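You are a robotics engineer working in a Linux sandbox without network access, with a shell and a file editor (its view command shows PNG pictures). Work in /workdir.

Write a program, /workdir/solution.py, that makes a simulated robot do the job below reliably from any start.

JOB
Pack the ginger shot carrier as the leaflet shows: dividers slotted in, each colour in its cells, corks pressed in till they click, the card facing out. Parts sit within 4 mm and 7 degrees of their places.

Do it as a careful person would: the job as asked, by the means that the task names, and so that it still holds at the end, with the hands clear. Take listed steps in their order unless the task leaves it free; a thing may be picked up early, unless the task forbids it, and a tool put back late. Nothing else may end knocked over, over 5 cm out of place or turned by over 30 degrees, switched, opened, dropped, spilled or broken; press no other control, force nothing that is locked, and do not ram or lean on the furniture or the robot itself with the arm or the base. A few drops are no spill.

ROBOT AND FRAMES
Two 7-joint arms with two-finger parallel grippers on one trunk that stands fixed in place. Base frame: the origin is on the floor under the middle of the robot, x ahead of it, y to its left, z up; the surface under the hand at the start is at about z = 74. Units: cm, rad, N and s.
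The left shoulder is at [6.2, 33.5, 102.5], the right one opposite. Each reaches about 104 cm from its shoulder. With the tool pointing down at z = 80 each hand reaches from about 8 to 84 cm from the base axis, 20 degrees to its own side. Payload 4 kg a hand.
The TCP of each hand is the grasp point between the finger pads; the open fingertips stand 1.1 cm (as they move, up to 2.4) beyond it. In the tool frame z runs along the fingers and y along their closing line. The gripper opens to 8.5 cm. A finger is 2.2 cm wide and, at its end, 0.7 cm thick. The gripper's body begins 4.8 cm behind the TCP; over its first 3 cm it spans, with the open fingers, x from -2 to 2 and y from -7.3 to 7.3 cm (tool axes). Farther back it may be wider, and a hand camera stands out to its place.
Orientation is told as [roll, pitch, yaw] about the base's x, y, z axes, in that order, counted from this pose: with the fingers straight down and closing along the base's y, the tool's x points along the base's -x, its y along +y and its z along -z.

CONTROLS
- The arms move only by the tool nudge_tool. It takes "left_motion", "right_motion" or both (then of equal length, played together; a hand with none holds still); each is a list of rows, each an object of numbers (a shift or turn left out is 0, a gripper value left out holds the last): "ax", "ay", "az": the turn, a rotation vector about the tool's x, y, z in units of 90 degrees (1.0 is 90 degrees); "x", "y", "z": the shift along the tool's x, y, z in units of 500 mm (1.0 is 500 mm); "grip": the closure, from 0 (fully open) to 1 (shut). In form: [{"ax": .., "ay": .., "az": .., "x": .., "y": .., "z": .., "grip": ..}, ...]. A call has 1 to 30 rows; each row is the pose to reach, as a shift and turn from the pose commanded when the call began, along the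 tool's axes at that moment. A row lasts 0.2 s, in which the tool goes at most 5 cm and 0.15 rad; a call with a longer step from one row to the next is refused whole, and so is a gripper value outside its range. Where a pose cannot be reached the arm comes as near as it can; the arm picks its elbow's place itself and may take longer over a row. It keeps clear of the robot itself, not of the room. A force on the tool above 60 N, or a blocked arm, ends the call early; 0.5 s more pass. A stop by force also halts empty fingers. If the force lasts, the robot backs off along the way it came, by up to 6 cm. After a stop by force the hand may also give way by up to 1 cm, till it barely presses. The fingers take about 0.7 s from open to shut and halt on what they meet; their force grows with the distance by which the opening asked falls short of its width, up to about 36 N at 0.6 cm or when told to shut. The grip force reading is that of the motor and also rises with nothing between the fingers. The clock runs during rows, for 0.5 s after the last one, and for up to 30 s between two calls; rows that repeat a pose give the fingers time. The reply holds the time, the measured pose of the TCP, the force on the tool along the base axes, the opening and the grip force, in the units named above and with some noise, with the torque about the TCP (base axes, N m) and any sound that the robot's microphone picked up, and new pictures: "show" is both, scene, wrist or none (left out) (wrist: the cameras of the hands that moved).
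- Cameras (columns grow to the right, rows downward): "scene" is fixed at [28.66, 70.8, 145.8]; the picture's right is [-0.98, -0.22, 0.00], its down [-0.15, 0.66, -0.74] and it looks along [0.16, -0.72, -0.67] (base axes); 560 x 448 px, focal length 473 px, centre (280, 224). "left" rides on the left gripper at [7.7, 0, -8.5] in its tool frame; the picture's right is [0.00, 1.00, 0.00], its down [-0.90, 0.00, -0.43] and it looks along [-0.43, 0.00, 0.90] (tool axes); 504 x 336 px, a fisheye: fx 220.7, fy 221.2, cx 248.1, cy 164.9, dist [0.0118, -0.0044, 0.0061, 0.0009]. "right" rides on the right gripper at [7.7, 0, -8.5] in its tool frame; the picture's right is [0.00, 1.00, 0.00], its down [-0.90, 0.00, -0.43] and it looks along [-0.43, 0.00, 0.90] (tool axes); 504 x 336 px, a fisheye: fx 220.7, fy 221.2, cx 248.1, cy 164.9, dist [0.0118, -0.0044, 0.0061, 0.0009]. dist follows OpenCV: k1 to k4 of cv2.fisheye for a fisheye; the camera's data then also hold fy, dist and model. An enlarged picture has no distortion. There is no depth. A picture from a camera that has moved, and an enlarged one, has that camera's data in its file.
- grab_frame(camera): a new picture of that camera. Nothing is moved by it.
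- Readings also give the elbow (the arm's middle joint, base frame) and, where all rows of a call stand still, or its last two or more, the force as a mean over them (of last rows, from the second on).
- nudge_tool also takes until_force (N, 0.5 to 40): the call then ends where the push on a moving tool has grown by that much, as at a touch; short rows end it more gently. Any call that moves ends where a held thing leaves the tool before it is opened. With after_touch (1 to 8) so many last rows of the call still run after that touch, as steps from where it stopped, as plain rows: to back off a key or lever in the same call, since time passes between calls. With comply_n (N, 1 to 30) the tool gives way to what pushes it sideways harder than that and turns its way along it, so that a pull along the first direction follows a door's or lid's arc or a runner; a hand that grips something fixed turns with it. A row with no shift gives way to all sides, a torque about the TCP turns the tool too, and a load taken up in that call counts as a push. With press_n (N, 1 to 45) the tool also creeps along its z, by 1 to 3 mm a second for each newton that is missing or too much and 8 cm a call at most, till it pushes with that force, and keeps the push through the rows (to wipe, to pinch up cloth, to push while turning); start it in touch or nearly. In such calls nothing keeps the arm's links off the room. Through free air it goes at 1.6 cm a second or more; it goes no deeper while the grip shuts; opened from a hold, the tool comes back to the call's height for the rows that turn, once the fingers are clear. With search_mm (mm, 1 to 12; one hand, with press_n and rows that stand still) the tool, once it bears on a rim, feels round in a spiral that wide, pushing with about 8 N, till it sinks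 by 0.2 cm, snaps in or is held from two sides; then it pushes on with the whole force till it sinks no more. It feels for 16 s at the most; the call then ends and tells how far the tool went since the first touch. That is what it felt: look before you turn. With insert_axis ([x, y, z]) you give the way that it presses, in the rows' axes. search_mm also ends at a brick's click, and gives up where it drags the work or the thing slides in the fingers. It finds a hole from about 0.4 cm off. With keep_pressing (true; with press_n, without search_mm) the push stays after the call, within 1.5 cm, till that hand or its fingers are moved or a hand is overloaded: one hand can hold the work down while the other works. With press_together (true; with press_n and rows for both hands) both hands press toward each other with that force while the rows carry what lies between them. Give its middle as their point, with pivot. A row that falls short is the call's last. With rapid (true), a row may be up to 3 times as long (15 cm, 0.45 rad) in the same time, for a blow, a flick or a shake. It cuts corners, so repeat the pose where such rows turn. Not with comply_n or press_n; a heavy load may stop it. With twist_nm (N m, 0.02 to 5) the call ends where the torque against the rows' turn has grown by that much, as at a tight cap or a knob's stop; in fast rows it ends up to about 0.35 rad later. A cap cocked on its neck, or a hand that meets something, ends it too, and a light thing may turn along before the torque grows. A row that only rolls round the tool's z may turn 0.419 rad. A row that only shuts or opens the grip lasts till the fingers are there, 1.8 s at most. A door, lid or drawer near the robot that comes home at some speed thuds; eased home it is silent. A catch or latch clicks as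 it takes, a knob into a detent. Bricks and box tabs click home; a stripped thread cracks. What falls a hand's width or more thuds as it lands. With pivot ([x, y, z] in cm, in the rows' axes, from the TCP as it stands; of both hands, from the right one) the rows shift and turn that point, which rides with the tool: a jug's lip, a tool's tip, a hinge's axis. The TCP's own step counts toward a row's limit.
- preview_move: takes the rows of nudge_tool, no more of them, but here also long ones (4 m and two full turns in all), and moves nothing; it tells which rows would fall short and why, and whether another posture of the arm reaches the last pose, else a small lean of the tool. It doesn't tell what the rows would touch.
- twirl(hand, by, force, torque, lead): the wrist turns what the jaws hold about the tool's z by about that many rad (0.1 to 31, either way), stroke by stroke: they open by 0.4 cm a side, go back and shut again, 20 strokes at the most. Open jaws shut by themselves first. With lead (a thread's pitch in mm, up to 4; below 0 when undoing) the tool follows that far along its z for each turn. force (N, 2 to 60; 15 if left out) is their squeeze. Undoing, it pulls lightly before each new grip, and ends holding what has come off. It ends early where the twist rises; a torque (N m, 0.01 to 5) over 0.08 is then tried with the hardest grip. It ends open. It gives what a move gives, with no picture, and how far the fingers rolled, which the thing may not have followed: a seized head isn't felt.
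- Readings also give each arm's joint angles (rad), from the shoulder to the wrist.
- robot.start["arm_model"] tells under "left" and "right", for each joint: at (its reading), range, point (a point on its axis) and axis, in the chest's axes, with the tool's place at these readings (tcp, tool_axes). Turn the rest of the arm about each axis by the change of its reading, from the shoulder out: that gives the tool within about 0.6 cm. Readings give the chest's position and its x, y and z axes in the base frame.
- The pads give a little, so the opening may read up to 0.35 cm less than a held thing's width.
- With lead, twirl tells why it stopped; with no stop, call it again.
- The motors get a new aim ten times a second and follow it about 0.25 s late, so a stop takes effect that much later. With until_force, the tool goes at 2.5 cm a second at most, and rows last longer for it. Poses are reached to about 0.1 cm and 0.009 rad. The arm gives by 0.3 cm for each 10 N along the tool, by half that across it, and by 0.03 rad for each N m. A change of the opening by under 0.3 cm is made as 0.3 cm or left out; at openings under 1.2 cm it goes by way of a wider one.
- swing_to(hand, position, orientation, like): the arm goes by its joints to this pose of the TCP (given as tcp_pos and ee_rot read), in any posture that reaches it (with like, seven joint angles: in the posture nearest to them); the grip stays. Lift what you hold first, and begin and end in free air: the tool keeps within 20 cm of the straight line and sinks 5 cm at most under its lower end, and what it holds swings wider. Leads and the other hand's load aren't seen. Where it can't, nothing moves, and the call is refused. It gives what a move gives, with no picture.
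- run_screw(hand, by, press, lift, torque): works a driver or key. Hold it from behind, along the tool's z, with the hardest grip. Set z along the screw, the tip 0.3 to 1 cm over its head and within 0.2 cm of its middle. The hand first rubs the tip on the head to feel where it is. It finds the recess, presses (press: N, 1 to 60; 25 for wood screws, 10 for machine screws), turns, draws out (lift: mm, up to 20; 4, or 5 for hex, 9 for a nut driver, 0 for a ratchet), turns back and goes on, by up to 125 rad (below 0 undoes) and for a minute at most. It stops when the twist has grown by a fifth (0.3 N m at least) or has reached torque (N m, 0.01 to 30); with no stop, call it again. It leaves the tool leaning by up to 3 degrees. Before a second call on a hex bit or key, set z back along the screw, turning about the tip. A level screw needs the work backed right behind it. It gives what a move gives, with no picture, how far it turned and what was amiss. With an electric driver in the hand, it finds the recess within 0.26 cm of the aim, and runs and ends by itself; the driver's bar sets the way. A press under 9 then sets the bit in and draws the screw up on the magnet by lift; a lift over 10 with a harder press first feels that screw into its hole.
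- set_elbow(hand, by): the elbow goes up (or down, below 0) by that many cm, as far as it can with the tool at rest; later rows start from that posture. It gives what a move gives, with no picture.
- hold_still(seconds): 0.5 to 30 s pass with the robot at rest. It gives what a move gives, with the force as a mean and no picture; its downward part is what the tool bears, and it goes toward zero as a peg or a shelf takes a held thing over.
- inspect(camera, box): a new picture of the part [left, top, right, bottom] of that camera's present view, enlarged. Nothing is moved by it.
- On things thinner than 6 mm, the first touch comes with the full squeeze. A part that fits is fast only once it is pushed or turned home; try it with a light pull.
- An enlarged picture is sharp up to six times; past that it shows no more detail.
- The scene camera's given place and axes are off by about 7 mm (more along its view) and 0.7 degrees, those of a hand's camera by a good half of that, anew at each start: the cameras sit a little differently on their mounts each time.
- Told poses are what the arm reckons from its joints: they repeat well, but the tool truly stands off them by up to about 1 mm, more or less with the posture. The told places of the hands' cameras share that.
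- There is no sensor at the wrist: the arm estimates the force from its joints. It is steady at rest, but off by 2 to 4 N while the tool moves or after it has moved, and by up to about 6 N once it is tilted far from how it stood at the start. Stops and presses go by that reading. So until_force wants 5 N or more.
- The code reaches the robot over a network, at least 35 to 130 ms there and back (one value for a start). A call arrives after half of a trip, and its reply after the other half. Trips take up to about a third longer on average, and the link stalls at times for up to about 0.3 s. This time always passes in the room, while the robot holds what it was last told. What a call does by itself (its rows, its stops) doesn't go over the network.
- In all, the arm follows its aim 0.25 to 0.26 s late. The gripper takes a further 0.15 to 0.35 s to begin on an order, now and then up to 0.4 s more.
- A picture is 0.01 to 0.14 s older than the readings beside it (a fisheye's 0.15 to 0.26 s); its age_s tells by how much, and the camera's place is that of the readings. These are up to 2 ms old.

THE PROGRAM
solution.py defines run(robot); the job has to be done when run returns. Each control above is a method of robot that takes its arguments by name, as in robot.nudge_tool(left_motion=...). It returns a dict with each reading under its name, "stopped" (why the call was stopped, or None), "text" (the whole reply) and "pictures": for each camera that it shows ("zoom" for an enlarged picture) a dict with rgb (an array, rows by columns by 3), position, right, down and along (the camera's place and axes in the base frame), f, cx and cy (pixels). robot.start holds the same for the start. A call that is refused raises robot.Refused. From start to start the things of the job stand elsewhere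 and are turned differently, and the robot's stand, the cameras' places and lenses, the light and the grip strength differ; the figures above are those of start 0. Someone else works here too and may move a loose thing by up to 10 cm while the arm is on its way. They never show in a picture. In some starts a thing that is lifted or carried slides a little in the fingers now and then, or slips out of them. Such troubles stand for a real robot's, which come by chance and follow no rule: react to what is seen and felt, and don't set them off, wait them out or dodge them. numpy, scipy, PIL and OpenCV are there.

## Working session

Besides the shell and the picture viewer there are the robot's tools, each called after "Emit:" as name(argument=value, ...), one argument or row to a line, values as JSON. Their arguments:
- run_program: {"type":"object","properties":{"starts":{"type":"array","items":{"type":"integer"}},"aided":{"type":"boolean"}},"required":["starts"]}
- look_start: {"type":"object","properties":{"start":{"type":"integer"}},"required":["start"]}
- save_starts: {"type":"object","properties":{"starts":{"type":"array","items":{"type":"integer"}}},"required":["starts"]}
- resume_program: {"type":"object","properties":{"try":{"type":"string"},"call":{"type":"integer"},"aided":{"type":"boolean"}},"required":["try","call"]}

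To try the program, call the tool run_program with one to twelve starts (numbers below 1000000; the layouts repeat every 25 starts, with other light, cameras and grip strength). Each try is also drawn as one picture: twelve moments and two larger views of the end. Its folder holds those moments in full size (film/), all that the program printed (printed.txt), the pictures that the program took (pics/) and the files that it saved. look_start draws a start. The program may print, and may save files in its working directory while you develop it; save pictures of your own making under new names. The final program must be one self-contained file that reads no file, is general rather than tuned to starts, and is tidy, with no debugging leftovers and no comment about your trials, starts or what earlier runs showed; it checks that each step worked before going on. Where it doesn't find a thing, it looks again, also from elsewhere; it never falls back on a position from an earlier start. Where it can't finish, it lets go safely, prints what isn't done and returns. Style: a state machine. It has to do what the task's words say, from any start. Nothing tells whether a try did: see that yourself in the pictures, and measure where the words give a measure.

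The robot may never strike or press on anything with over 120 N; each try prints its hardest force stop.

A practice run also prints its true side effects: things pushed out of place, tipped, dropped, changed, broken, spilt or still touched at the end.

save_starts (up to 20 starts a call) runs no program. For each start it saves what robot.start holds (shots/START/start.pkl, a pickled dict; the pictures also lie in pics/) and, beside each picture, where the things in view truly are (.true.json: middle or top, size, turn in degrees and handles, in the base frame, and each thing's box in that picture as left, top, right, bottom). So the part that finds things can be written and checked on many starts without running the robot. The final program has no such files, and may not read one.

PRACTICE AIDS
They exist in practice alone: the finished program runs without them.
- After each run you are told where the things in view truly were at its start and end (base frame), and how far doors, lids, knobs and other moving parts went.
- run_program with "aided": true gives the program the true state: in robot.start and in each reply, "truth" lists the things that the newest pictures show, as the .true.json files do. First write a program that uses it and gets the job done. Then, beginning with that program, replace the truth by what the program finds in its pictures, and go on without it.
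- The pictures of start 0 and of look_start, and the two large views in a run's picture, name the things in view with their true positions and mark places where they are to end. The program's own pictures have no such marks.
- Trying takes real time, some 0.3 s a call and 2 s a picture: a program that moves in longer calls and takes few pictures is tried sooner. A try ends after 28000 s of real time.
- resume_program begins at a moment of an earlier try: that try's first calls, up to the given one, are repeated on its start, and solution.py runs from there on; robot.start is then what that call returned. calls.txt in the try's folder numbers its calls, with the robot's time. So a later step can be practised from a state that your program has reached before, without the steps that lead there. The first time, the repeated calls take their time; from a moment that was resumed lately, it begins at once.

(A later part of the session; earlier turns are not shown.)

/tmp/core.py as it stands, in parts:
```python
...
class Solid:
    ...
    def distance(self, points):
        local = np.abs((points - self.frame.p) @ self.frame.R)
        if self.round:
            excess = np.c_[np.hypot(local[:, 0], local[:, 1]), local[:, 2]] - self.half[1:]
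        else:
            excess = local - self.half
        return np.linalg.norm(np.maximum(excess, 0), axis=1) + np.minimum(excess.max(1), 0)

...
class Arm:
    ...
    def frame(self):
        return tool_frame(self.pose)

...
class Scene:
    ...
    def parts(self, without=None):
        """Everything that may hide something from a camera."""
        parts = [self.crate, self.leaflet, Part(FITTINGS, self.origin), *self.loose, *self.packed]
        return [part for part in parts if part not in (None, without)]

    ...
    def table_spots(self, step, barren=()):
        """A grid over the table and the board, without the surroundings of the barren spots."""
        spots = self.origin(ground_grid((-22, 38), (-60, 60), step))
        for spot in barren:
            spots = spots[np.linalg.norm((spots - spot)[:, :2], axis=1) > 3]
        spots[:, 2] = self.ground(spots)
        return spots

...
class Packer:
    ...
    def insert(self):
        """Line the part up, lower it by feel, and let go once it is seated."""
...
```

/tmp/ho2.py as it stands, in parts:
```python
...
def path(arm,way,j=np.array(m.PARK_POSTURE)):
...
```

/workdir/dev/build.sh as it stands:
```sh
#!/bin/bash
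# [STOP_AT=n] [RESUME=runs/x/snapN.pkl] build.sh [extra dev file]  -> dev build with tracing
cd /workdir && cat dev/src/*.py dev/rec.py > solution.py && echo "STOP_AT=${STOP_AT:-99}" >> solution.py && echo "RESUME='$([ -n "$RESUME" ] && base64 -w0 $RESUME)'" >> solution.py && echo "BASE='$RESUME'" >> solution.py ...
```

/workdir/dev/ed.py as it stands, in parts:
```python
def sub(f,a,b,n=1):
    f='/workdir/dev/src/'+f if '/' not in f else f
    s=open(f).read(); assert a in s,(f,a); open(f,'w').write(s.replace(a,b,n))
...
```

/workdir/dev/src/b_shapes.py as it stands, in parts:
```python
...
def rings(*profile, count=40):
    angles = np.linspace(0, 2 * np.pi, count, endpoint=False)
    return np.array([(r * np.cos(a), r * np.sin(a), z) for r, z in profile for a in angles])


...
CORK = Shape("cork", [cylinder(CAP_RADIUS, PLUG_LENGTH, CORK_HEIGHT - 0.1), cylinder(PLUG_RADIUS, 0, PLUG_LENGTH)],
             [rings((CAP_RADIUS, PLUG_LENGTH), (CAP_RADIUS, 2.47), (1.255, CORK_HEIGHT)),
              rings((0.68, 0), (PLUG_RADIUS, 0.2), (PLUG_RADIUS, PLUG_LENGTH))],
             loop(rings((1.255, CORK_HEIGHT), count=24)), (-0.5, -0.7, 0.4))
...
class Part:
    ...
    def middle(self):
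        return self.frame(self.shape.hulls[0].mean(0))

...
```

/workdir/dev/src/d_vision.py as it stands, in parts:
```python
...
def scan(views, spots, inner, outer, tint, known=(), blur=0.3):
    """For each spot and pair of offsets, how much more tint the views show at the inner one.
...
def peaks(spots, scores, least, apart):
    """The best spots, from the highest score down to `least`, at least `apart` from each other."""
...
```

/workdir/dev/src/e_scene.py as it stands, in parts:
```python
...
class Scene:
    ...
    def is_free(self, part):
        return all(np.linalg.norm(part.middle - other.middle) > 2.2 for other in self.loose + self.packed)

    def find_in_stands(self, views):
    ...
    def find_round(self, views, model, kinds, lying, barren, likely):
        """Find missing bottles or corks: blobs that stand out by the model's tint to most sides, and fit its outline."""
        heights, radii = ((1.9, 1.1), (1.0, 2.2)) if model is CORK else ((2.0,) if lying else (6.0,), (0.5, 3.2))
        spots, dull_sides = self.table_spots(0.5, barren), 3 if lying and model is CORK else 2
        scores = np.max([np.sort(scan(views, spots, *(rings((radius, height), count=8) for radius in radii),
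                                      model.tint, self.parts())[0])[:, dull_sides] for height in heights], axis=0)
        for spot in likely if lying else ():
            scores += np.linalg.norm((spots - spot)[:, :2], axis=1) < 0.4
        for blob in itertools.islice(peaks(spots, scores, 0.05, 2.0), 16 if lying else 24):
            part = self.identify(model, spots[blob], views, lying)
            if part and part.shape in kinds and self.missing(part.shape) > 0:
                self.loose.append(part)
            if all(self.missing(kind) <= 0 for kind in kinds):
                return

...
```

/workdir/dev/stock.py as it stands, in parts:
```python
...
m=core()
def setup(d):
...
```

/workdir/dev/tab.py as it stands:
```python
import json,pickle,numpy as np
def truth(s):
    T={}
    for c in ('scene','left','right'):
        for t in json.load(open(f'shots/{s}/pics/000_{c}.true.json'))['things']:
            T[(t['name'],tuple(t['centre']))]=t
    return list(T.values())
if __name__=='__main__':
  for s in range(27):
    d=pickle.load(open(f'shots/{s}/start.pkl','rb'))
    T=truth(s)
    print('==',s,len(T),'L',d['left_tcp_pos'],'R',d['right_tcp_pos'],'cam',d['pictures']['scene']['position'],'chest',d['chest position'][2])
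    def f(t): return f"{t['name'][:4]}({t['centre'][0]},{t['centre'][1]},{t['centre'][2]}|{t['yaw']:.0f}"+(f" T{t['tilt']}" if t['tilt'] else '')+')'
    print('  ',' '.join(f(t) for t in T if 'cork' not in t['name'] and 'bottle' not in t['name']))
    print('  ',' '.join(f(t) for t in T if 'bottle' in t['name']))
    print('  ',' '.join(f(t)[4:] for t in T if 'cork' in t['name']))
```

```bash
cd /workdir; cat dev/stock.py; cat dev/trace.py; cat dev/rec.py; cat dev/x_slip.py; cat dev/res.py; cat dev/L.sh; ls runs | tail -40
```

```text
"""stock.py run... : replay the first survey + study views offline, print what is found against the truth"""
import sys; sys.path.insert(0,'/workdir/dev')
import os; os.chdir('/workdir')
from data import *
import tab,time
m=core()
def setup(d):
    arms,V,fits,crate=replay(m,d); n=int(d.split('start')[1]); T=truth_parts(m,tab.truth(n%25))
    C=[t for t in T if t.shape is m.CARD][0].frame.p-[14.5,0,0]
    groups=[]
    for v in V.values():
        if v.tag not in('survey','study'):
            if groups: break
            continue
        if not groups or v.tag!=groups[-1][-1].tag or (v.tag=='study' and len(groups[-1])==3): groups.append([])
        groups[-1].append(v)
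    first=[l for l in open(d+'/log.txt') if l.startswith('== find_crate')][0]
    p=np.array(first.split('[')[1].split(']')[0].split(),float)
    S=m.Scene(m.Part(m.CRATE,m.placed(p))); S.find_leaflet(groups[0])
    for t in T: t.frame.p+=p-C
    return S,groups,T
def rep(parts,T,all=False):
    out=[]
    for p in parts:
        cen=lambda p:p.frame(np.vstack(p.shape.hulls)[:,2].max()/2*m.Z)
        t=min(T,key=lambda t:np.linalg.norm(cen(t)-cen(p))); e=np.linalg.norm(cen(t)-cen(p)); a=np.degrees(abs(t.frame.tilt-p.frame.tilt))
        bad=t.shape is not p.shape or e>.35 or a>8
        if bad or all or not p.studied or t.frame.tilt>.05: out.append(f"{'BAD:' if bad else ''}{p.shape.name[:2]}{'' if p.studied else '?'}({p.middle[0]:.0f},{p.middle[1]:.0f})T{np.degrees(p.frame.tilt):.0f} m{p.match:.2f} e{e:.1f} a{a:.0f};")
    return ' '.join(out)
if __name__=='__main__':
  for d in sys.argv[1:]:
   for d in sorted(glob.glob('runs/'+d)):
    S,G,T=setup(d); t=time.process_time(); S.take_stock(G[0]); dt=time.process_time()-t
    print(d[5:],f'{dt:.0f}s miss{sum(S.missing(s) for s in m.STOCK)}',rep(S.loose,T))
    for g in G[1:]:
        if g[0].tag!='study': break
        old=S.loose=[p for p in S.loose if p.studied][:]; k=len(old); S.take_stock(g); print('      close:',rep(S.loose[k:],T,True),flush=True)
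        for p in S.loose: p.studied=True

# ---- dev tracing
def _truth_parts(T):
    out=[]
    for t in T or []:
        n=t['name']; sh={'shor':SHORT,'hand':HANDLE,'labe':CARD,'ging':GINGER,'turm':TURMERIC,'beet':BEETROOT,'cork':CORK}.get(n[:4])
        if sh is not None: out.append((sh,np.array(t['centre']),t['yaw'],t['tilt']))
    return out
def _centre(p): return p.frame(np.vstack(p.shape.hulls)[:,2].max()/2*Z)
def _desc(p,R=None):
    s=f"{p.shape.name[:4]}{_centre(p)} T{np.degrees(p.frame.tilt):.1f} m{p.match:.2f}"
    T=_truth_parts(getattr(R,'seen',None))
    if T and p.shape in STOCK:
        t=min(T,key=lambda t:np.linalg.norm(t[1]-_centre(p)))
        s+=f" |err{_centre(p)-t[1]} T{t[3]}"+('' if t[0] is p.shape else ' IS '+t[0].name)
    return s
def _snap(P,R):
    import io,os
    class K(_pickle.Pickler):
        def persistent_id(s,o):
            if o is R: return ('robot',)
            if isinstance(o,Shape): return ('shape',o.name)
            if isinstance(o,type) and globals().get(o.__name__) is o: return ('cls',o.__name__)
            if isinstance(o,View): return ('none',)
            if isinstance(o,np.ndarray) and o.size>50000: return ('none',)
    f=P.__dict__.pop('find_crate',None); P._n=R.n
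    with open(f'snap{R.n}.pkl','wb') as o: K(o).dump(P)
def _unsnap(b,R):
    import io,base64
    class U(_pickle.Unpickler):
        def persistent_load(s,p):
            if p[0]=='robot': return R
            if p[0]=='shape': return [v for v in globals().values() if isinstance(v,Shape) and v.name==p[1]][0]
            if p[0]=='cls': return globals()[p[1]]
    return U(io.BytesIO(base64.b64decode(b))).load()
def main(R):
    global Packer
    FITS=[]
    def wrapm(cls,name,after):
        f=getattr(cls,name)
        def g(self,*a,**k):
            t=_time.process_time(); r=f(self,*a,**k); after(self,a,k,r,_time.process_time()-t); return r
        setattr(cls,name,g)
    def state(name):
        f=getattr(Packer,name)
        def g(self):
            if name=='choose': _snap(self,R)
            R.tag=name; t=_time.process_time(); r=f(self); dt=_time.process_time()-t
            x=''
            if name=='choose' and r is State.GRASP:
                p=self.plan; x=f"[{self.places.index(self.place)}] {p.arm.side} {_desc(p.part)} grasp{p.grasp.pose} o{p.grasp.opening:.1f} packs={p.packs} "+(f"goal{p.goal.p} T{p.goal.tilt:.2f} yaw{p.goal_yaw:.2f}" if p.goal else "HAND-OVER")
            if name=='study' and r is not State.STUDY: x=' '.join(f"{p.shape.name[:2]}({p.middle[0]:.0f},{p.middle[1]:.0f}|{p.match:.2f}"+(f" T{np.degrees(p.frame.tilt):.0f}" if p.frame.tilt>.02 else '')+')' for p in self.scene.loose)
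            if name=='study' and r is State.STUDY: x=str(self.barren[-1])
            if name=='find_crate' and self.scene: x=f"{self.scene.crate.frame.p} {self.scene.crate.frame.yaw:.4f} m{self.scene.crate.match:.2f} off{self.arms[1].offset}"
            dbg(f"== {name}->{r.name} #{R.n} t{R.clock:.0f} cpu{dt:.1f} {x}")
            if name=='check' and self.place and self.places.index(self.place)>=STOP_AT: return State.FINISH
            return r
        setattr(Packer,name,g)
    for s in State:
        if s is not State.DONE: state(s.name.lower())
    def on_refit(self,a,k,r,dt):
        if R.tag in('study','survey','search'): return
        FITS.append((a[1][0].n,R.tag,r.shape.name,r.frame.p,r.frame.R,r.match,a[0].frame.p,a[0].frame.R))
        dbg(f"   fit#{a[1][0].n} {_desc(r,R)} d{r.middle-a[0].middle} rot{turn_vector(r.frame.R@a[0].frame.R.T)*100}")
    wrapm(Scene,'refit',on_refit)
    def on_view(self,a,k,r,dt): self.n=R.n
    wrapm(View,'__init__',on_view)
    def on_move(self,a,k,r,dt):
        if R.tag in('insert','set_down','press') and ('until_force' in k or r): dbg(f"   move#{R.n} e{(self.pose-a[-1])*[1,1,1,100,100,100]} F{self.read('wrist_force')} M{self.read('moment')} o{self.opening} {r}")
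        elif r: dbg(f"   move#{R.n} to{a[-1]} at{self.pose} q{self.joints} {r}")
    wrapm(Arm,'move',on_move)
    wrapm(Arm,'press',lambda s,a,k,r,dt: dbg(f"   press#{R.n} at{s.pose[:3]} F{s.read('wrist_force')} o{s.opening}"))
    wrapm(Arm,'grip',lambda s,a,k,r,dt: dbg(f"   grip#{R.n} {a[0]:.2f} -> {s.opening} f{s.read('finger_force')}"))
    if RESUME:
        open('base.txt','w').write(BASE)
        P=_unsnap(RESUME,R); [a.__dict__.setdefault('clicked',False) for a in P.arms]; R.n=P._n; P.find_crate=lambda:State.CHOOSE
    else: P=Packer(R)
    try: P.run()
    finally:
        _pickle.dump(dict(fits=FITS,arms={a.side:(a.offset,a.mount_error.p,a.mount_error.R) for a in P.arms},crate=P.scene and (P.scene.crate.frame.p,P.scene.crate.frame.R)),open('fits.pkl','wb'))

# ================= DEV TAIL (never in the final program) =================
import pickle as _pickle, time as _time, traceback as _tb
_LOG=open('log.txt','w')
np.set_printoptions(precision=2,suppress=True,linewidth=200)
def dbg(*a): print(*a,file=_LOG,flush=True)
class Recorder:
    def __init__(s,robot):
        s._r=robot; s.Refused=robot.Refused; s.start=robot.start; s.calls=[]; s.tag=''; s.truth={}; s.n=0; s.clock=0
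        s._keep('start',{},robot.start)
    def _keep(s,name,kw,r):
        c={k:v for k,v in r.items() if k!='pictures'}
        c['pictures']={k:{a:b for a,b in p.items() if a!='rgb'} for k,p in r.get('pictures',{}).items()}
        s.calls.append((name,kw,c,s.tag)); s.clock=r.get('clock',s.clock)
        t=r.get('truth')
        if t is not None: s.seen=t['things'] if isinstance(t,dict) else t
    def __getattr__(s,name):
        f=getattr(s._r,name)
        def g(**kw):
            s.n+=1
            try: r=f(**kw)
            except s.Refused as e:
                s.calls.append((name,kw,{'refused':str(e)},s.tag)); dbg('  REFUSED',name,e); raise
            s._keep(name,kw,r)
            ex=[l for l in r['text'].splitlines() if not l.startswith(('left_','right_','chest','clock')) and 'joints allow' not in l] if name not in('inspect','grab_frame') else []
            if ex: dbg(f'  #{s.n} t{s.clock}',ex)
            return r
        return g
    def save(s): _pickle.dump(s.calls,open('calls.pkl','wb'))
def run(robot):
    rec=Recorder(robot)
    try: main(rec)
    except Exception: dbg(_tb.format_exc()); print(_tb.format_exc()[-600:])
    finally: rec.save()

# dev: let chosen parts fall at a random row of their carry, to practise the recovery
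_rows=Arm.rows; _carry=Packer.carry; _checked=Packer.checked; _left=[None,None]
def _rows2(self,poses,opening=None):
    r=_rows(self,poses,opening); k=self.side+'_motion'
    if _left[0] is not None:
        n=_left[0]; _left[0]-=len(r[k])
        if _left[0]<0:
            for row in r[k][n:]: row['grip']=float(1-min(_left[1]+1.5,8.4)/8.5)
            r[k]=r[k][:n+2]; _left[0]=None; _left[1]='gone'; dbg('DROP')
    return r
_call=Arm.call
def _call2(self,control,**a):
    r=_call(self,control,**a)
    if _left[1]=='gone':
        _left[1]=None; self.aim=self.pose; self.grip(self.opening); raise Slipped
    return r
def _carry2(self):
    k=self.places.index(self.place); done=self.__dict__.setdefault('_dropped',set())
    if k not in done and k in DROPS and self.plan.packs:
        done.add(k); rng=np.random.default_rng(int(abs(self.robot.start['pictures'].get('scene',{'f':1})['f'])*1000)+k*77+SEED)
        _left[:]=int(rng.integers(*ROWS)),self.plan.grasp.width
    try: return _carry(self)
    finally: _left[:]=None,None
Arm.rows=_rows2; Arm.call=_call2; Packer.carry=_carry2
"""res.py run... : one line per run: state counts, retries, end errors from the last truth"""
import sys,re,collections,glob
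for d in sys.argv[1:]:
  for d in sorted(glob.glob('/workdir/runs/'+d+'*')):
    L=open(d+'/log.txt').read().splitlines(); c=collections.Counter(); notes=[]; k=None; moves=0
    for l in L:
        m=re.match(r'== (\w+)->(\w+) #(\d+) t(\d+) cpu([\d.]+) ?(.*)',l)
        if l.startswith('   move#') and ' e[' in l: moves+=1
        if 'REFUSED' in l or 'out of reach' in l or 'thud' in l or 'Traceback' in l: notes.append(l.strip()[:60])
        if not m: continue
        a,b,n=m[1],m[2],m[3]; c[a]+=1; t=m[4]
        if a=='choose' and b=='GRASP': k=re.match(r'\[(\d+)\]',m[6])[1]
        if a=='insert' and moves>(3 if int(k)<3 else 2 if int(k)<9 else 1): notes.append(f'retry[{k}]x{moves}#{n}')
        if (b in('SEARCH','PUT_BACK') or (b=='SURVEY' and a!='find_crate') or (a=='grasp' and b=='CHOOSE')): notes.append(f'{a}>{b}[{k}]#{n}')
        if float(m[5])>25: notes.append(f'cpu{m[5]}:{a}')
        moves=0
    print(d.split('/')[-1],f"t{t} study{c['study']} set{c['set_down']} search{c['search']}",open(d+'/printed.txt').read().strip().replace('\n','|')[-150:],'::',' '.join(notes)[:700])
#!/bin/bash
cut -c1-${W:-150} /workdir/runs/$1/log.txt | sed "s/stopped in row.*force on the tool.*/STOP/; s/hand out of reach.*/OOR/" | grep -v "^  #.*STOP"
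030_start6
030_start7
030_start8
031_start10
031_start11
031_start12
031_start13
031_start14
031_start15
031_start17
031_start19
031_start20
031_start21
031_start23
031_start24
032_start11
032_start13
032_start17
032_start2
032_start20
032_start7
033_start101
033_start104
033_start105
033_start109
033_start112
033_start116
033_start118
033_start23
034_start23
035_start11
035_start17
035_start2
035_start7
036_start100
036_start108
036_start110
036_start114
036_start121
036_start123
```

```bash
cd /workdir; time dev/P stock.py '036_start110' '030_start7' '030_start6' 2>&1 | cut -c1-260
```

```text
036_start110 12s miss0 tu?(77,-33)T90 m0.59 e0.1 a0; be?(63,47)T89 m0.62 e0.2 a1; co?(47,-46)T180 m0.84 e0.1 a0;
      close: tu?(77,-33)T90 m0.62 e0.1 a0;
      close: be?(63,47)T89 m0.56 e0.1 a1; BAD:co?(63,44)T90 m0.59 e3.5 a0;
      close: 
030_start7 22s miss1 co?(73,-23)T180 m0.85 e0.1 a0; co?(45,-38)T90 m0.74 e0.1 a0;
      close: co?(45,-38)T90 m0.82 e0.1 a0;
      close: co?(73,-23)T180 m0.85 e0.1 a0;
030_start6 22s miss1 tu?(40,-45)T89 m0.71 e0.2 a1; co?(70,-30)T60 m0.80 e0.1 a0;
      close: tu?(40,-45)T89 m0.58 e0.1 a1; co?(37,-45)T180 m0.84 e0.1 a0;
      close: co?(70,-30)T60 m0.81 e0.1 a0;
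real	1m41.226s
user	1m40.320s
sys	0m0.565s
```

```bash
cd /workdir; cat > /tmp/rank.py <<'E'
import sys; sys.path.insert(0,'/workdir/dev')
from stock import *
import itertools
for d in sys.argv[1:]:
  for d in sorted(glob.glob('runs/'+d)):
    S,G,T=setup(d); views=G[0]
    odd=[t for t in T if t.shape is m.CORK and t.frame.tilt>0.1]
    if not odd: continue
    S.loose=[t for t in T if t not in odd]
    spots=S.table_spots(0.5)
    tabs=[np.sort(m.scan(views,spots,*(m.rings((r,h),count=8) for r in (1.0,2.2)),m.CORK.tint,S.parts())[0]) for h in (1.9,1.1)]
    out=[]
    for name,f in (('2',lambda t:t[:,2]),('3',lambda t:t[:,3]),('23',lambda t:t[:,2:4].mean(1)),('1-4',lambda t:t[:,1:5].mean(1))):
        sc=np.max([f(t) for t in tabs],axis=0)
        pk=list(itertools.islice(m.peaks(spots,sc,0.03,2.0),60))
        r=[]
        for t in odd:
            dd=np.linalg.norm((spots[pk]-t.middle)[:,:2],axis=1); i=np.flatnonzero(dd<1.3)
            r.append(f"{i[0]}({sc[pk[i[0]]]:.2f})" if len(i) else 'X')
        out.append(name+': '+' '.join(r))
    print(d[5:],[(int(t.middle[0]),int(t.middle[1]),int(np.degrees(t.frame.tilt))) for t in odd],' | '.join(out),flush=True)
E
time dev/P /tmp/rank.py '030_*' '031_*' '033_*' '036_*' 2>&1 | cut -c1-260
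```

```text
030_start0 [(69, -33, 180), (36, -42, 90), (66, -19, 180)] 2: 1(0.18) 0(0.21) 7(0.10) | 3: 0(0.27) 2(0.24) 4(0.18) | 23: 1(0.19) 0(0.22) X | 1-4: 1(0.18) 2(0.17) X
030_start2 [(62, -29, 61)] 2: 12(0.07) | 3: 1(0.21) | 23: 18(0.08) | 1-4: X
030_start3 [(73, -14, 61)] 2: X | 3: 0(0.23) | 23: 0(0.20) | 1-4: 0(0.20)
030_start6 [(36, -44, 180), (69, -29, 59)] 2: 24(0.06) 0(0.25) | 3: 40(0.06) 0(0.26) | 23: 29(0.06) 0(0.25) | 1-4: 31(0.05) 0(0.24)
030_start7 [(69, -12, 90), (72, -22, 180), (45, -37, 90)] 2: 12(0.10) 1(0.20) 0(0.21) | 3: 22(0.12) 0(0.28) 1(0.26) | 23: 10(0.11) 0(0.22) 1(0.21) | 1-4: 15(0.09) 2(0.16) 0(0.20)
030_start8 [(61, -43, 61)] 2: 0(0.27) | 3: 1(0.29) | 23: 0(0.28) | 1-4: 0(0.26)
031_start10 [(46, -46, 180)] 2: 1(0.19) | 3: 1(0.24) | 23: 1(0.21) | 1-4: 1(0.15)
031_start11 [(64, -33, 61)] 2: 0(0.17) | 3: 1(0.25) | 23: 0(0.20) | 1-4: 0(0.18)
031_start13 [(76, -32, 179)] 2: 0(0.20) | 3: 0(0.25) | 23: 0(0.22) | 1-4: 0(0.19)
031_start14 [(64, -45, 59)] 2: 29(0.04) | 3: 0(0.25) | 23: 36(0.05) | 1-4: X
031_start15 [(69, -28, 180), (42, -45, 180)] 2: 1(0.17) 0(0.22) | 3: 2(0.26) 1(0.27) | 23: 1(0.18) 0(0.23) | 1-4: 0(0.17) 1(0.16)
031_start21 [(73, -37, 62)] 2: 0(0.22) | 3: 0(0.27) | 23: 0(0.23) | 1-4: 0(0.19)
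031_start23 [(65, -26, 12), (73, -34, 59)] 2: 0(0.30) 1(0.25) | 3: 0(0.32) 1(0.28) | 23: 0(0.31) 1(0.26) | 1-4: 0(0.31) 1(0.25)
033_start105 [(61, -50, 180), (69, -23, 90)] 2: 0(0.18) 10(0.09) | 3: 1(0.23) 15(0.13) | 23: 0(0.19) 14(0.09) | 1-4: 2(0.15) 11(0.10)
033_start116 [(67, -35, 180)] 2: 8(0.09) | 3: 0(0.30) | 23: 13(0.10) | 1-4: 0(0.17)
033_start23 [(65, -26, 12), (73, -34, 59)] 2: 0(0.30) 1(0.26) | 3: 0(0.32) 1(0.27) | 23: 0(0.31) 1(0.27) | 1-4: 0(0.31) 1(0.26)
036_start100 [(68, -32, 180), (36, -42, 90), (66, -19, 180)] 2: 40(0.05) 0(0.25) 9(0.10) | 3: 1(0.26) 0(0.30) 4(0.23) | 23: 1(0.19) 0(0.26) 6(0.13) | 1-4: 1(0.17) 0(0.25) 22(0.08)
036_start108 [(61, -43, 61)] 2: 0(0.25) | 3: 0(0.28) | 23: 0(0.25) | 1-4: 0(0.22)
036_start110 [(46, -46, 180)] 2: 0(0.18) | 3: 0(0.26) | 23: 0(0.22) | 1-4: 0(0.17)
036_start114 [(64, -46, 59)] 2: 52(0.04) | 3: 0(0.27) | 23: 49(0.05) | 1-4: X
036_start121 [(73, -37, 62)] 2: 0(0.25) | 3: 0(0.25) | 23: 0(0.25) | 1-4: 0(0.20)
036_start123 [(65, -26, 12), (73, -33, 59)] 2: 1(0.29) 0(0.29) | 3: 0(0.31) 1(0.29) | 23: 1(0.29) 0(0.29) | 1-4: 0(0.28) 1(0.28)
real	1m57.449s
user	1m50.767s
sys	0m3.833s
```

```bash
cd /workdir; cat dev/ed.py; cat > /tmp/e.py <<'E'
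from ed import *
sub('e_scene.py','''        return all(np.linalg.norm(part.middle - other.middle) > 2.2 for other in self.loose + self.packed)
''','''        """Whether a part takes up room that no known one does."""
        others = self.loose + self.packed
        return (all(np.linalg.norm(part.middle - other.middle) > 2.2 for other in others)
                and all(solid.distance(part.middle[None])[0] > 0.15 for other in others for solid in other.solids))
''')
sub('e_scene.py','peaks(spots, scores, 0.05, 2.0), 16 if lying else 24)','peaks(spots, scores, 0.05, 2.0), 24)')
E
dev/P /tmp/e.py; time dev/P stock.py '036_start110' '030_start7' 2>&1 | cut -c1-260
```

```text
def sub(f,a,b,n=1):
    f='/workdir/dev/src/'+f if '/' not in f else f
    s=open(f).read(); assert a in s,(f,a); open(f,'w').write(s.replace(a,b,n))
def between(f,a,b,new):
    f='/workdir/dev/src/'+f
    s=open(f).read(); i=s.index(a); j=s.index(b,i+1) if b else len(s); open(f,'w').write(s[:i]+new+s[j:])
036_start110 12s miss0 tu?(77,-33)T90 m0.59 e0.1 a0; be?(63,47)T89 m0.62 e0.2 a1; co?(47,-46)T180 m0.84 e0.1 a0;
      close: tu?(77,-33)T90 m0.62 e0.1 a0;
      close: be?(63,47)T89 m0.56 e0.1 a1;
      close: co?(47,-46)T180 m0.82 e0.1 a0;
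030_start7 25s miss0 co?(73,-23)T180 m0.85 e0.1 a0; co?(45,-38)T90 m0.74 e0.1 a0; co?(70,-13)T91 m0.79 e0.1 a1;
      close: co?(45,-38)T90 m0.82 e0.1 a0;
      close: co?(73,-23)T180 m0.85 e0.1 a0;
real	1m11.855s
user	1m11.121s
sys	0m0.398s
```

```bash
cd /workdir; dev/build.sh; cat dev/mock.py | head -60; time dev/P mock.py 0 6 10 23 2>&1 | tail -20 | cut -c1-250
```

```text
2107 solution.py
"""Kinematic dry run of the state machine on the 25 layouts, with vision replaced by the truth."""
import os; os.chdir('/workdir')
from data import *
import time,tab,traceback
from dataclasses import replace
m=core()
class Mock:
    class Refused(Exception): pass
    def __init__(s,start):
        s.start=start; s.rd={k:v for k,v in start.items()}; s.t=0; s.short=0; s.swings=0
        chest=m.Frame(start['chest position'],np.array(start['chest axes']).T)
        s.ch={h:m.Chain(start['arm_model'][h],chest) for h in('left','right')}
        s.q={h:np.array(start[h+'_joint angles']) for h in s.ch}
        s.f={h:m.tool_frame(np.r_[start[h+'_tcp_pos'],start[h+'_ee_rot']]) for h in s.ch}
    def out(s,h,text='',stopped=None):
        p=m.tool_pose(s.f[h]); s.rd.update({h+'_tcp_pos':p[:3],h+'_ee_rot':p[3:],h+'_joint angles':s.q[h],'text':text,'stopped':stopped}); return dict(s.rd)
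    def nudge_tool(s,**k):
        h='left' if 'left_motion' in k else 'right'; f0=s.f[h]; s.t+=.5
        assert len(k[h+'_motion'])<=30
        for r in k[h+'_motion']:
            f=f0@m.Frame(50*np.array([r['x'],r['y'],r['z']]),m.turn(np.pi/2*np.array([r['ax'],r['ay'],r['az']])))
            assert np.linalg.norm(f.p-s.f[h].p)<5 and np.linalg.norm(m.turn_vector(f.R@s.f[h].R.T))<.15
            q=s.ch[h].track(s.q[h],f,0); s.t+=.2
            if q is None: s.short+=1; return s.out(h,'out of reach')
            s.q[h],s.f[h]=q,f
            if 'grip' in r: s.rd[h+'_opening']=(1-r['grip'])*8.5 if r['grip']<1 else s.P.plan.grasp.width
        return s.out(h,'heard: snap')
    def swing_to(s,hand,position,orientation,like):
        f=m.tool_frame(np.r_[position,orientation]); q=np.array(like); f0=s.ch[hand].forward(q)[0]
        for p in m.steps(m.tool_pose(f0,orientation[2]),np.r_[position,orientation]): q=s.ch[hand].track(q,m.tool_frame(p),0)
        s.t+=np.abs(q-s.q[hand]).max()*3; s.swings+=1
        s.q[hand],s.f[hand]=q,f; return s.out(hand)
class V:
    def __init__(s,arm): s.tool=arm.frame
m.Arm.look=lambda s,t,r:V(s)
def dry(n,verbose=False):
    st=pickle.load(open(f'shots/{n}/start.pkl','rb')); R=Mock(st); T=truth_parts(m,tab.truth(n))
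    rng=np.random.default_rng(n)
    for t in T: t.match=1
    C=[t for t in T if t.shape is m.CARD][0].frame.p-[14.5,0,0]
    m.find_crate=lambda v,h:m.Part(m.CRATE,m.placed(C)); m.fit=lambda p,*a,**k:replace(p,match=1)
    def fl(s,v): lp,ly=pickle.load(open('dev/leaflets.pkl','rb')).get(n,([25,3,-.6],0)); s.leaflet=m.Part(m.LEAFLET,m.placed(C+lp,ly)); s.loose=T
    m.Scene.find_leaflet=fl; m.Scene.drop_absent=lambda s,v:None; m.Scene.take_stock=lambda s,v,b=():None
    P=R.P=m.Packer(R); log=[]; ch=P.choose; go=P.go
    def choose():
        t=time.process_time(); r=ch(); dt=time.process_time()-t
        if r is m.State.GRASP:
            p=P.plan; log.append(f"{p.arm.side[0].upper() if p.packs else '('+p.arm.side[0]}{p.part.shape.name[:2]}"+(f"p{p.grasp.pose[4]:.1f}" if abs(p.grasp.pose[4])>.01 else '')+('' if p.packs else ')')+(f"[{dt:.0f}s]" if dt>5 else ''))
            if verbose: print(log[-1],p.part.middle,p.grasp.pose,p.goal.p,p.goal_yaw,p.arm.joints)
        elif P.place: log.append('FAIL '+P.place.shape.name)
        return r
    P.choose=choose
    try: P.run()
    except Exception: print(traceback.format_exc()[-900:])
    print(n,f't{R.t:.0f} short{R.short} swings{R.swings}',' '.join(log),flush=True)
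    return P
m.print=lambda *a:None
if __name__=='__main__':
    for n in sys.argv[1:]: dry(int(n),len(sys.argv)==2)
0 t663 short0 swings3 Lsh Lsh Lha Rgi Lgi Rtu Rtu Lbep-0.3 Rbe Rcop0.3 Rco Rco (rcop0.8) (rcop0.6) Rco (rcop-0.8) (rcop-0.8) Rco (rco) (rcop-0.6) Rco Rca
6 t641 short0 swings3 Lsh Lsh Lha Lgi Lgi Rtu (rco)[8s] (rtu) (rtup-0.6) Rtu Rbe Lbe Rco Rco Rco Rco (rcop0.8) (rcop0.8) Rco (rcop0.5) Rco Rca
10 t648 short0 swings2 Lsh Lsh Lha Lgi Rgi Rtu (rtup0.2) (rtup0.6) Rtu Rbe (lbe) (lbep0.6) Lbe Rco Rco Rco Rco Rco (rcop-0.8) (rcop-0.8) Rco Rca
23 t552 short0 swings2 Lsh Lsh Lha Lgi Rgip-0.3 Ltu Rtu Rbe Rbe Rco Rco Rco Rco Rco (rcop-0.1) Rco Rca
real	0m52.782s
user	0m51.706s
sys	0m0.171s
```

Emit:
run_program(
  starts=[200,206,207,210,223,202,214,215],
  aided=true,
)

```text
start 200: the program ran to its end; ended at 955 s after 571 calls; force stops 0; side effects: none; picture: runs/037_start200/film.png
truly, at the start (base frame, cm): short divider middle [48.0, 34.0, 78.1], turned -90.0 degrees; short divider middle [48.0, 20.0, 78.1], turned -90.0 degrees; handle divider middle [57.0, 27.0, 81.2], turned -90.0 degrees; ginger shot bottle middle [40.4, -27.6, 79.6], turned -174.0 degrees; ginger shot bottle middle [38.2, 38.0, 79.6], turned 78.0 degrees; turmeric shot bottle middle [50.1, -32.3, 79.6], turned -113.0 degrees; turmeric shot bottle middle [51.3, -20.8, 79.6], turned -69.0 degrees; beetroot shot bottle middle [27.5, 22.3, 79.6], turned -174.0 degrees; beetroot shot bottle middle [34.3, -26.0, 79.6], turned -96.0 degrees; label card middle [57.5, 1.0, 77.6], turned -90.0 degrees; cork stopper middle [49.9, -37.6, 76.3], turned -4.0 degrees; cork stopper middle [63.1, -24.8, 75.3], turned 133.0 degrees; cork stopper middle [69.0,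 -33.0, 75.3], turned 80.0 degrees; cork stopper middle [25.4, -22.6, 76.3], turned 11.0 degrees; cork stopper middle [36.4, -42.1, 75.4], turned -170.0 degrees; cork stopper middle [66.2, -19.8, 75.3], turned -43.0 degrees
truly, at the end (base frame, cm): short divider middle [43.1, 3.7, 78.7], turned 0.0 degrees; short divider middle [43.1, -1.4, 78.7], turned 0.0 degrees; handle divider middle [43.1, 1.2, 81.8], turned -90.0 degrees; ginger shot bottle middle [45.5, 6.2, 80.2], turned 97.0 degrees; ginger shot bottle middle [40.6, 6.2, 80.2], turned -12.0 degrees; turmeric shot bottle middle [40.6, 1.2, 80.2], turned 67.0 degrees; turmeric shot bottle middle [45.5, 1.0, 80.2], turned -159.0 degrees; beetroot shot bottle middle [45.6, -4.0, 80.2], turned -84.0 degrees; beetroot shot bottle middle [40.6, -3.9, 80.2], turned -6.0 degrees; label card middle [37.2, 1.1, 79.6], turned -90.0 degrees; cork stopper middle [45.5, 1.0, 84.9], turned 160.0 degrees; cork stopper middle [40.6, 6.2, 84.9], turned -48.0 degrees; cork stopper middle [45.6, -4.0, 84.9], turned -23.0 degrees; cork stopper middle [45.5, 6.2, 84.9], turned 174.0 degrees; cork stopper middle [40.6, -3.9, 84.9], turned 146.0 degrees; cork stopper middle [40.6, 1.2, 84.9], turned 51.0 degrees
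The cork slipped out of the fingers.
The carrier is packed.

start 206: the program ran to its end; ended at 956 s after 574 calls; force stops 0; side effects: none; picture: runs/037_start206/film.png
truly, at the start (base frame, cm): short divider middle [48.0, 34.0, 78.1], turned -90.0 degrees; short divider middle [48.0, 20.0, 78.1], turned -90.0 degrees; handle divider middle [57.0, 27.0, 81.2], turned -90.0 degrees; ginger shot bottle middle [30.4, 6.6, 79.6], turned 15.0 degrees; ginger shot bottle middle [52.9, 20.3, 79.6], turned -166.0 degrees; turmeric shot bottle middle [42.0, -25.4, 79.6], turned 59.0 degrees; turmeric shot bottle middle [40.2, -45.8, 75.9], turned 177.0 degrees; beetroot shot bottle middle [36.8, 39.4, 79.6], turned 103.0 degrees; beetroot shot bottle middle [26.6, -0.8, 79.6], turned -81.0 degrees; label card middle [57.5, 1.0, 77.6], turned -90.0 degrees; cork stopper middle [50.3, -32.5, 76.3], turned -1.0 degrees; cork stopper middle [37.0, -44.7, 75.3], turned -49.0 degrees; cork stopper middle [31.9, -14.3, 76.3], turned -22.0 degrees; cork stopper middle [36.7, -18.9, 76.3], turned -176.0 degrees; cork stopper middle [34.1, -24.6, 76.3], turned -108.0 degrees; cork stopper middle [69.9, -29.8, 75.3], turned 51.0 degrees
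truly, at the end (base frame, cm): short divider middle [43.0, 3.6, 78.7], turned 180.0 degrees; short divider middle [43.0, -1.5, 78.7], turned 0.0 degrees; handle divider middle [43.0, 1.1, 81.8], turned -90.0 degrees; ginger shot bottle middle [45.5, 6.1, 80.2], turned -165.0 degrees; ginger shot bottle middle [40.6, 6.3, 80.2], turned 14.0 degrees; turmeric shot bottle middle [45.6, 1.1, 80.2], turned -34.0 degrees; turmeric shot bottle middle [40.5, 1.0, 80.2], turned 129.0 degrees; beetroot shot bottle middle [40.4, -4.0, 80.2], turned 13.0 degrees; beetroot shot bottle middle [45.6, -4.1, 80.2], turned 99.0 degrees; label card middle [37.1, 1.2, 79.6], turned -90.0 degrees; cork stopper middle [40.5, 1.0, 84.9], turned 180.0 degrees; cork stopper middle [45.6, -4.1, 84.9], turned 68.0 degrees; cork stopper middle [45.5, 6.1, 84.9], turned -110.0 degrees; cork stopper middle [40.6, 6.3, 84.9], turned 3.0 degrees; cork stopper middle [45.6, 1.1, 84.9], turned 76.0 degrees; cork stopper middle [40.4, -4.0, 84.9], turned 171.0 degrees
The carrier is packed.

start 207: the program ran to its end; ended at 905 s after 547 calls; force stops 0; side effects: none; picture: runs/037_start207/film.png
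truly, at the start (base frame, cm): short divider middle [53.0, 39.0, 78.1], turned -90.0 degrees; short divider middle [53.0, 25.0, 78.1], turned -90.0 degrees; handle divider middle [62.0, 32.0, 81.2], turned -90.0 degrees; ginger shot bottle middle [36.5, 5.7, 79.6], turned 170.0 degrees; ginger shot bottle middle [32.9, 34.3, 79.6], turned 51.0 degrees; turmeric shot bottle middle [44.5, -24.2, 79.6], turned 21.0 degrees; turmeric shot bottle middle [50.0, -17.9, 79.6], turned -101.0 degrees; beetroot shot bottle middle [46.1, 29.8, 79.6], turned 72.0 degrees; beetroot shot bottle middle [54.0, -25.9, 79.6], turned -165.0 degrees; label card middle [62.5, 6.0, 77.6], turned -90.0 degrees; cork stopper middle [30.5, -9.3, 76.3], turned -22.0 degrees; cork stopper middle [68.7, -13.0, 75.4], turned -91.0 degrees; cork stopper middle [38.9, -10.8, 76.3], turned 72.0 degrees; cork stopper middle [72.7, -22.9, 75.3], turned 120.0 degrees; cork stopper middle [43.6, -30.8, 76.3], turned -44.0 degrees; cork stopper middle [45.4, -36.7, 75.4], turned 172.0 degrees
truly, at the end (base frame, cm): short divider middle [48.1, 8.6, 78.7], turned -180.0 degrees; short divider middle [48.1, 3.5, 78.7], turned 0.0 degrees; handle divider middle [48.1, 6.1, 81.8], turned -90.0 degrees; ginger shot bottle middle [50.7, 11.2, 80.2], turned -9.0 degrees; ginger shot bottle middle [45.6, 11.3, 80.2], turned -8.0 degrees; turmeric shot bottle middle [45.5, 6.2, 80.2], turned -159.0 degrees; turmeric shot bottle middle [50.6, 6.1, 80.2], turned 169.0 degrees; beetroot shot bottle middle [50.6, 1.0, 80.2], turned 162.0 degrees; beetroot shot bottle middle [45.6, 1.1, 80.2], turned -74.0 degrees; label card middle [42.2, 6.0, 79.6], turned -90.0 degrees; cork stopper middle [45.6, 11.3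, 84.9], turned 156.0 degrees; cork stopper middle [50.6, 1.0, 84.9], turned 92.0 degrees; cork stopper middle [50.7, 11.2, 84.9], turned -107.0 degrees; cork stopper middle [45.5, 6.2, 84.9], turned -142.0 degrees; cork stopper middle [50.6, 6.1, 84.9], turned 135.0 degrees; cork stopper middle [45.6, 1.1, 84.9], turned -157.0 degrees
The carrier is packed.

start 210: the program ran to its end; ended at 469 s after 300 calls; force stops 0; side effects: none; picture: runs/037_start210/film.png
truly, at the start (base frame, cm): short divider middle [58.0, 34.0, 78.1], turned -90.0 degrees; short divider middle [58.0, 20.0, 78.1], turned -90.0 degrees; handle divider middle [67.0, 27.0, 81.2], turned -90.0 degrees; ginger shot bottle middle [45.9, -33.9, 79.6], turned 132.0 degrees; ginger shot bottle middle [50.5, 20.6, 79.6], turned -178.0 degrees; turmeric shot bottle middle [41.4, -4.8, 79.6], turned -138.0 degrees; turmeric shot bottle middle [78.5, -32.9, 75.9], turned -86.0 degrees; beetroot shot bottle middle [62.9, 47.8, 75.9], turned -4.0 degrees; beetroot shot bottle middle [45.0, -24.8, 79.6], turned -10.0 degrees; label card middle [67.5, 1.0, 77.6], turned -90.0 degrees; cork stopper middle [54.4, -29.4, 76.3], turned -68.0 degrees; cork stopper middle [36.9, -24.0, 76.3], turned 177.0 degrees; cork stopper middle [52.0, -37.4, 76.3], turned 166.0 degrees; cork stopper middle [46.9, -46.3, 75.3], turned 2.0 degrees; cork stopper middle [60.7, -19.7, 76.3], turned -179.0 degrees; cork stopper middle [57.4, -38.6, 76.3], turned 140.0 degrees
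truly, at the end (base frame, cm): short divider middle [53.0, 3.6, 78.7], turned -180.0 degrees; short divider middle [53.0, -1.5, 78.7], turned -180.0 degrees; handle divider middle [52.9, 1.0, 81.8], turned -90.0 degrees; ginger shot bottle middle [50.4, 6.1, 80.2], turned -141.0 degrees; ginger shot bottle middle [55.5, 6.1, 80.2], turned 2.0 degrees; turmeric shot bottle middle [55.5, 0.9, 80.2], turned 42.0 degrees; turmeric shot bottle middle [82.2, -38.3, 75.9], turned -127.0 degrees; beetroot shot bottle middle [62.9, 47.8, 75.9], turned -4.0 degrees; beetroot shot bottle middle [45.0, -24.8, 79.6], turned -10.0 degrees; label card middle [67.5, 1.0, 77.6], turned -90.0 degrees; cork stopper middle [54.4, -29.4, 76.3], turned -68.0 degrees; cork stopper middle [36.9, -24.0, 76.3], turned 177.0 degrees; cork stopper middle [52.0, -37.4, 76.3], turned 166.0 degrees; cork stopper middle [46.9, -46.3, 75.3], turned 2.0 degrees; cork stopper middle [60.7, -19.7, 76.3], turned -179.0 degrees; cork stopper middle [57.4, -38.6, 76.3], turned 140.0 degrees
Not done: turmeric bottle, beetroot bottle, beetroot bottle, cork, cork, cork, cork, cork, cork, card

start 223: the program did not end by itself; ended at 9075 s after 1791 calls; force stops 0; side effects: gs bottle3 on the floor; picture: runs/037_start223/film.png
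truly, at the start (base frame, cm): short divider middle [53.0, 39.0, 78.1], turned -90.0 degrees; short divider middle [53.0, 25.0, 78.1], turned -90.0 degrees; handle divider middle [62.0, 32.0, 81.2], turned -90.0 degrees; ginger shot bottle middle [31.4, -30.8, 79.6], turned 162.0 degrees; ginger shot bottle middle [37.2, 29.5, 79.6], turned 22.0 degrees; turmeric shot bottle middle [38.1, -33.7, 79.6], turned -18.0 degrees; turmeric shot bottle middle [30.2, 11.9, 79.6], turned 88.0 degrees; beetroot shot bottle middle [36.6, 3.3, 79.6], turned 7.0 degrees; beetroot shot bottle middle [51.1, -33.2, 79.6], turned -42.0 degrees; label card middle [62.5, 6.0, 77.6], turned -90.0 degrees; cork stopper middle [37.9, -8.4, 76.3], turned -161.0 degrees; cork stopper middle [65.6, -26.7, 76.4], turned 134.0 degrees; cork stopper middle [47.6, -15.4, 76.3], turned -123.0 degrees; cork stopper middle [34.1, -23.6, 76.3], turned 99.0 degrees; cork stopper middle [54.3, -22.2, 76.3], turned 109.0 degrees; cork stopper middle [73.0, -34.0, 75.3], turned -91.0 degrees
truly, at the end (base frame, cm): short divider middle [37.3, 18.8, 78.7], turned -170.0 degrees; short divider middle [38.2, 13.7, 78.7], turned -170.0 degrees; handle divider middle [37.7, 16.2, 81.9], turned -80.0 degrees; ginger shot bottle middle [34.2, 20.9, 80.2], turned -98.0 degrees; ginger shot bottle middle [39.1, 21.7, 80.2], turned -138.0 degrees; turmeric shot bottle middle [40.4, 16.8, 80.2], turned -98.0 degrees; turmeric shot bottle middle [48.4, 20.2, 1.9], turned -176.0 degrees; beetroot shot bottle middle [27.5, 14.3, 79.6], turned -7.0 degrees; beetroot shot bottle middle [41.8, -21.7, 79.6], turned -44.0 degrees; label card middle [54.8, 17.2, 77.6], turned -92.0 degrees; cork stopper middle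 [29.6, 3.4, 76.3], turned -163.0 degrees; cork stopper middle [63.8, -21.5, 75.3], turned -38.0 degrees; cork stopper middle [39.1, -3.9, 76.3], turned -125.0 degrees; cork stopper middle [25.5, -11.7, 76.3], turned 97.0 degrees; cork stopper middle [45.3, -10.9, 76.3], turned 107.0 degrees; cork stopper middle [73.0, -34.0, 75.3], turned -91.0 degrees
The turmeric bottle slipped out of the fingers.
The turmeric bottle slipped out of the fingers.

start 202: the program ran to its end; ended at 772 s after 466 calls; force stops 0; side effects: none; picture: runs/037_start202/film.png
truly, at the start (base frame, cm): short divider middle [48.0, 39.0, 78.1], turned -90.0 degrees; short divider middle [48.0, 25.0, 78.1], turned -90.0 degrees; handle divider middle [57.0, 32.0, 81.2], turned -90.0 degrees; ginger shot bottle middle [30.6, 9.9, 79.6], turned -121.0 degrees; ginger shot bottle middle [36.2, 44.9, 79.6], turned 39.0 degrees; turmeric shot bottle middle [29.3, -5.8, 79.6], turned 96.0 degrees; turmeric shot bottle middle [30.8, -13.0, 79.6], turned -176.0 degrees; beetroot shot bottle middle [52.6, 22.3, 79.6], turned -165.0 degrees; beetroot shot bottle middle [49.0, -22.4, 79.6], turned -79.0 degrees; label card middle [57.5, 6.0, 77.6], turned -90.0 degrees; cork stopper middle [38.9, -15.1, 76.3], turned -20.0 degrees; cork stopper middle [26.0, -20.1, 76.3], turned 87.0 degrees; cork stopper middle [33.7, -30.7, 76.3], turned 52.0 degrees; cork stopper middle [38.5, -21.2, 76.3], turned -105.0 degrees; cork stopper middle [42.7, -32.0, 76.3], turned -12.0 degrees; cork stopper middle [63.5, -30.2, 75.2], turned 73.0 degrees
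truly, at the end (base frame, cm): short divider middle [43.0, 8.7, 78.7], turned -180.0 degrees; short divider middle [43.1, 3.5, 78.7], turned 0.0 degrees; handle divider middle [43.1, 6.2, 81.8], turned -90.0 degrees; ginger shot bottle middle [45.6, 11.2, 80.2], turned 59.0 degrees; ginger shot bottle middle [40.6, 11.2, 80.2], turned -141.0 degrees; turmeric shot bottle middle [45.6, 6.3, 80.2], turned 6.0 degrees; turmeric shot bottle middle [40.5, 6.2, 80.2], turned 3.0 degrees; beetroot shot bottle middle [45.6, 1.0, 80.2], turned -75.0 degrees; beetroot shot bottle middle [40.5, 0.9, 80.2], turned 11.0 degrees; label card middle [37.1, 6.1, 79.6], turned -90.0 degrees; cork stopper middle [45.6, 11.2, 84.9], turned 159.0 degrees; cork stopper middle [45.6, 6.3, 84.9], turned -93.0 degrees; cork stopper middle [40.5, 6.2, 84.9], turned -127.0 degrees; cork stopper middle [40.6, 11.2, 84.9], turned 77.0 degrees; cork stopper middle [45.6, 1.0, 84.9], turned 170.0 degrees; cork stopper middle [40.5, 0.9, 84.9], turned -125.0 degrees
The carrier is packed.

start 214: the program ran to its end; ended at 800 s after 505 calls; force stops 0; side effects: none; picture: runs/037_start214/film.png
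truly, at the start (base frame, cm): short divider middle [58.0, 34.0, 78.1], turned -90.0 degrees; short divider middle [58.0, 20.0, 78.1], turned -90.0 degrees; handle divider middle [67.0, 27.0, 81.2], turned -90.0 degrees; ginger shot bottle middle [49.1, -20.5, 79.6], turned 142.0 degrees; ginger shot bottle middle [46.5, 24.6, 79.6], turned 89.0 degrees; turmeric shot bottle middle [57.3, -24.5, 79.6], turned -58.0 degrees; turmeric shot bottle middle [39.7, -31.1, 79.6], turned 4.0 degrees; beetroot shot bottle middle [48.1, 18.4, 79.6], turned 179.0 degrees; beetroot shot bottle middle [36.1, -24.4, 79.6], turned -144.0 degrees; label card middle [67.5, 1.0, 77.6], turned -90.0 degrees; cork stopper middle [50.8, -28.7, 76.3], turned -79.0 degrees; cork stopper middle [37.8, -6.9, 76.3], turned 147.0 degrees; cork stopper middle [40.8, -14.5, 76.3], turned 142.0 degrees; cork stopper middle [65.2, -46.7, 75.3], turned 24.0 degrees; cork stopper middle [59.0, -38.6, 76.3], turned -153.0 degrees; cork stopper middle [46.8, -36.4, 76.3], turned -161.0 degrees
truly, at the end (base frame, cm): short divider middle [53.2, 3.6, 78.7], turned -180.0 degrees; short divider middle [53.1, -1.5, 78.7], turned 180.0 degrees; handle divider middle [53.1, 1.1, 81.8], turned -90.0 degrees; ginger shot bottle middle [55.7, 6.2, 80.2], turned 52.0 degrees; ginger shot bottle middle [50.6, 6.3, 80.2], turned -1.0 degrees; turmeric shot bottle middle [55.6, 1.1, 80.2], turned -148.0 degrees; turmeric shot bottle middle [50.6, 1.2, 80.2], turned -176.0 degrees; beetroot shot bottle middle [55.6, -4.0, 80.2], turned -91.0 degrees; beetroot shot bottle middle [50.6, -4.1, 80.2], turned -54.0 degrees; label card middle [47.1, 1.0, 79.6], turned -90.0 degrees; cork stopper middle [55.6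, 1.1, 84.9], turned 103.0 degrees; cork stopper middle [55.7, 6.2, 84.9], turned -32.0 degrees; cork stopper middle [50.6, 6.3, 84.9], turned -26.0 degrees; cork stopper middle [50.6, -4.1, 84.9], turned -52.0 degrees; cork stopper middle [55.6, -4.0, 84.9], turned 25.0 degrees; cork stopper middle [50.6, 1.2, 84.9], turned 20.0 degrees
The handle divider slipped out of the fingers.
The carrier is packed.

start 215: the program ran to its end; ended at 1040 s after 596 calls; force stops 0; side effects: none; picture: runs/037_start215/film.png
truly, at the start (base frame, cm): short divider middle [48.0, 34.0, 78.1], turned -90.0 degrees; short divider middle [48.0, 20.0, 78.1], turned -90.0 degrees; handle divider middle [57.0, 27.0, 81.2], turned -90.0 degrees; ginger shot bottle middle [47.6, -23.4, 79.6], turned -136.0 degrees; ginger shot bottle middle [41.1, 18.5, 79.6], turned -100.0 degrees; turmeric shot bottle middle [34.3, -34.7, 79.6], turned -71.0 degrees; turmeric shot bottle middle [33.9, -26.6, 79.6], turned -145.0 degrees; beetroot shot bottle middle [36.6, 32.5, 79.6], turned 147.0 degrees; beetroot shot bottle middle [25.6, -27.3, 79.6], turned -153.0 degrees; label card middle [57.5, 1.0, 77.6], turned -90.0 degrees; cork stopper middle [29.4, -10.7, 76.3], turned 67.0 degrees; cork stopper middle [52.0, -36.0, 76.3], turned -136.0 degrees; cork stopper middle [31.4, -2.1, 76.3], turned -35.0 degrees; cork stopper middle [69.0, -28.6, 75.3], turned -170.0 degrees; cork stopper middle [42.2, -45.3, 75.3], turned 164.0 degrees; cork stopper middle [61.9, -35.1, 76.3], turned 63.0 degrees
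truly, at the end (base frame, cm): short divider middle [43.1, 3.6, 78.7], turned -180.0 degrees; short divider middle [43.1, -1.5, 78.7], turned 0.0 degrees; handle divider middle [43.1, 1.0, 81.8], turned -90.0 degrees; ginger shot bottle middle [40.6, 6.2, 80.2], turned -46.0 degrees; ginger shot bottle middle [45.6, 6.2, 80.2], turned 77.0 degrees; turmeric shot bottle middle [40.7, 1.0, 80.2], turned 109.0 degrees; turmeric shot bottle middle [45.6, 1.1, 80.2], turned 50.0 degrees; beetroot shot bottle middle [45.6, -3.9, 80.2], turned -124.0 degrees; beetroot shot bottle middle [40.6, -4.0, 80.2], turned -34.0 degrees; label card middle [37.1, 1.0, 79.6], turned -90.0 degrees; cork stopper middle [45.6, 6.2, 84.9], turned -113.0 degrees; cork stopper middle [40.6, 6.2, 84.9], turned 45.0 degrees; cork stopper middle [40.7, 1.0, 84.9], turned 97.0 degrees; cork stopper middle [45.6, -3.9, 84.9], turned 63.0 degrees; cork stopper middle [40.6, -4.0, 84.9], turned -175.0 degrees; cork stopper middle [45.6, 1.1, 84.9], turned 64.0 degrees
The carrier is packed.
```

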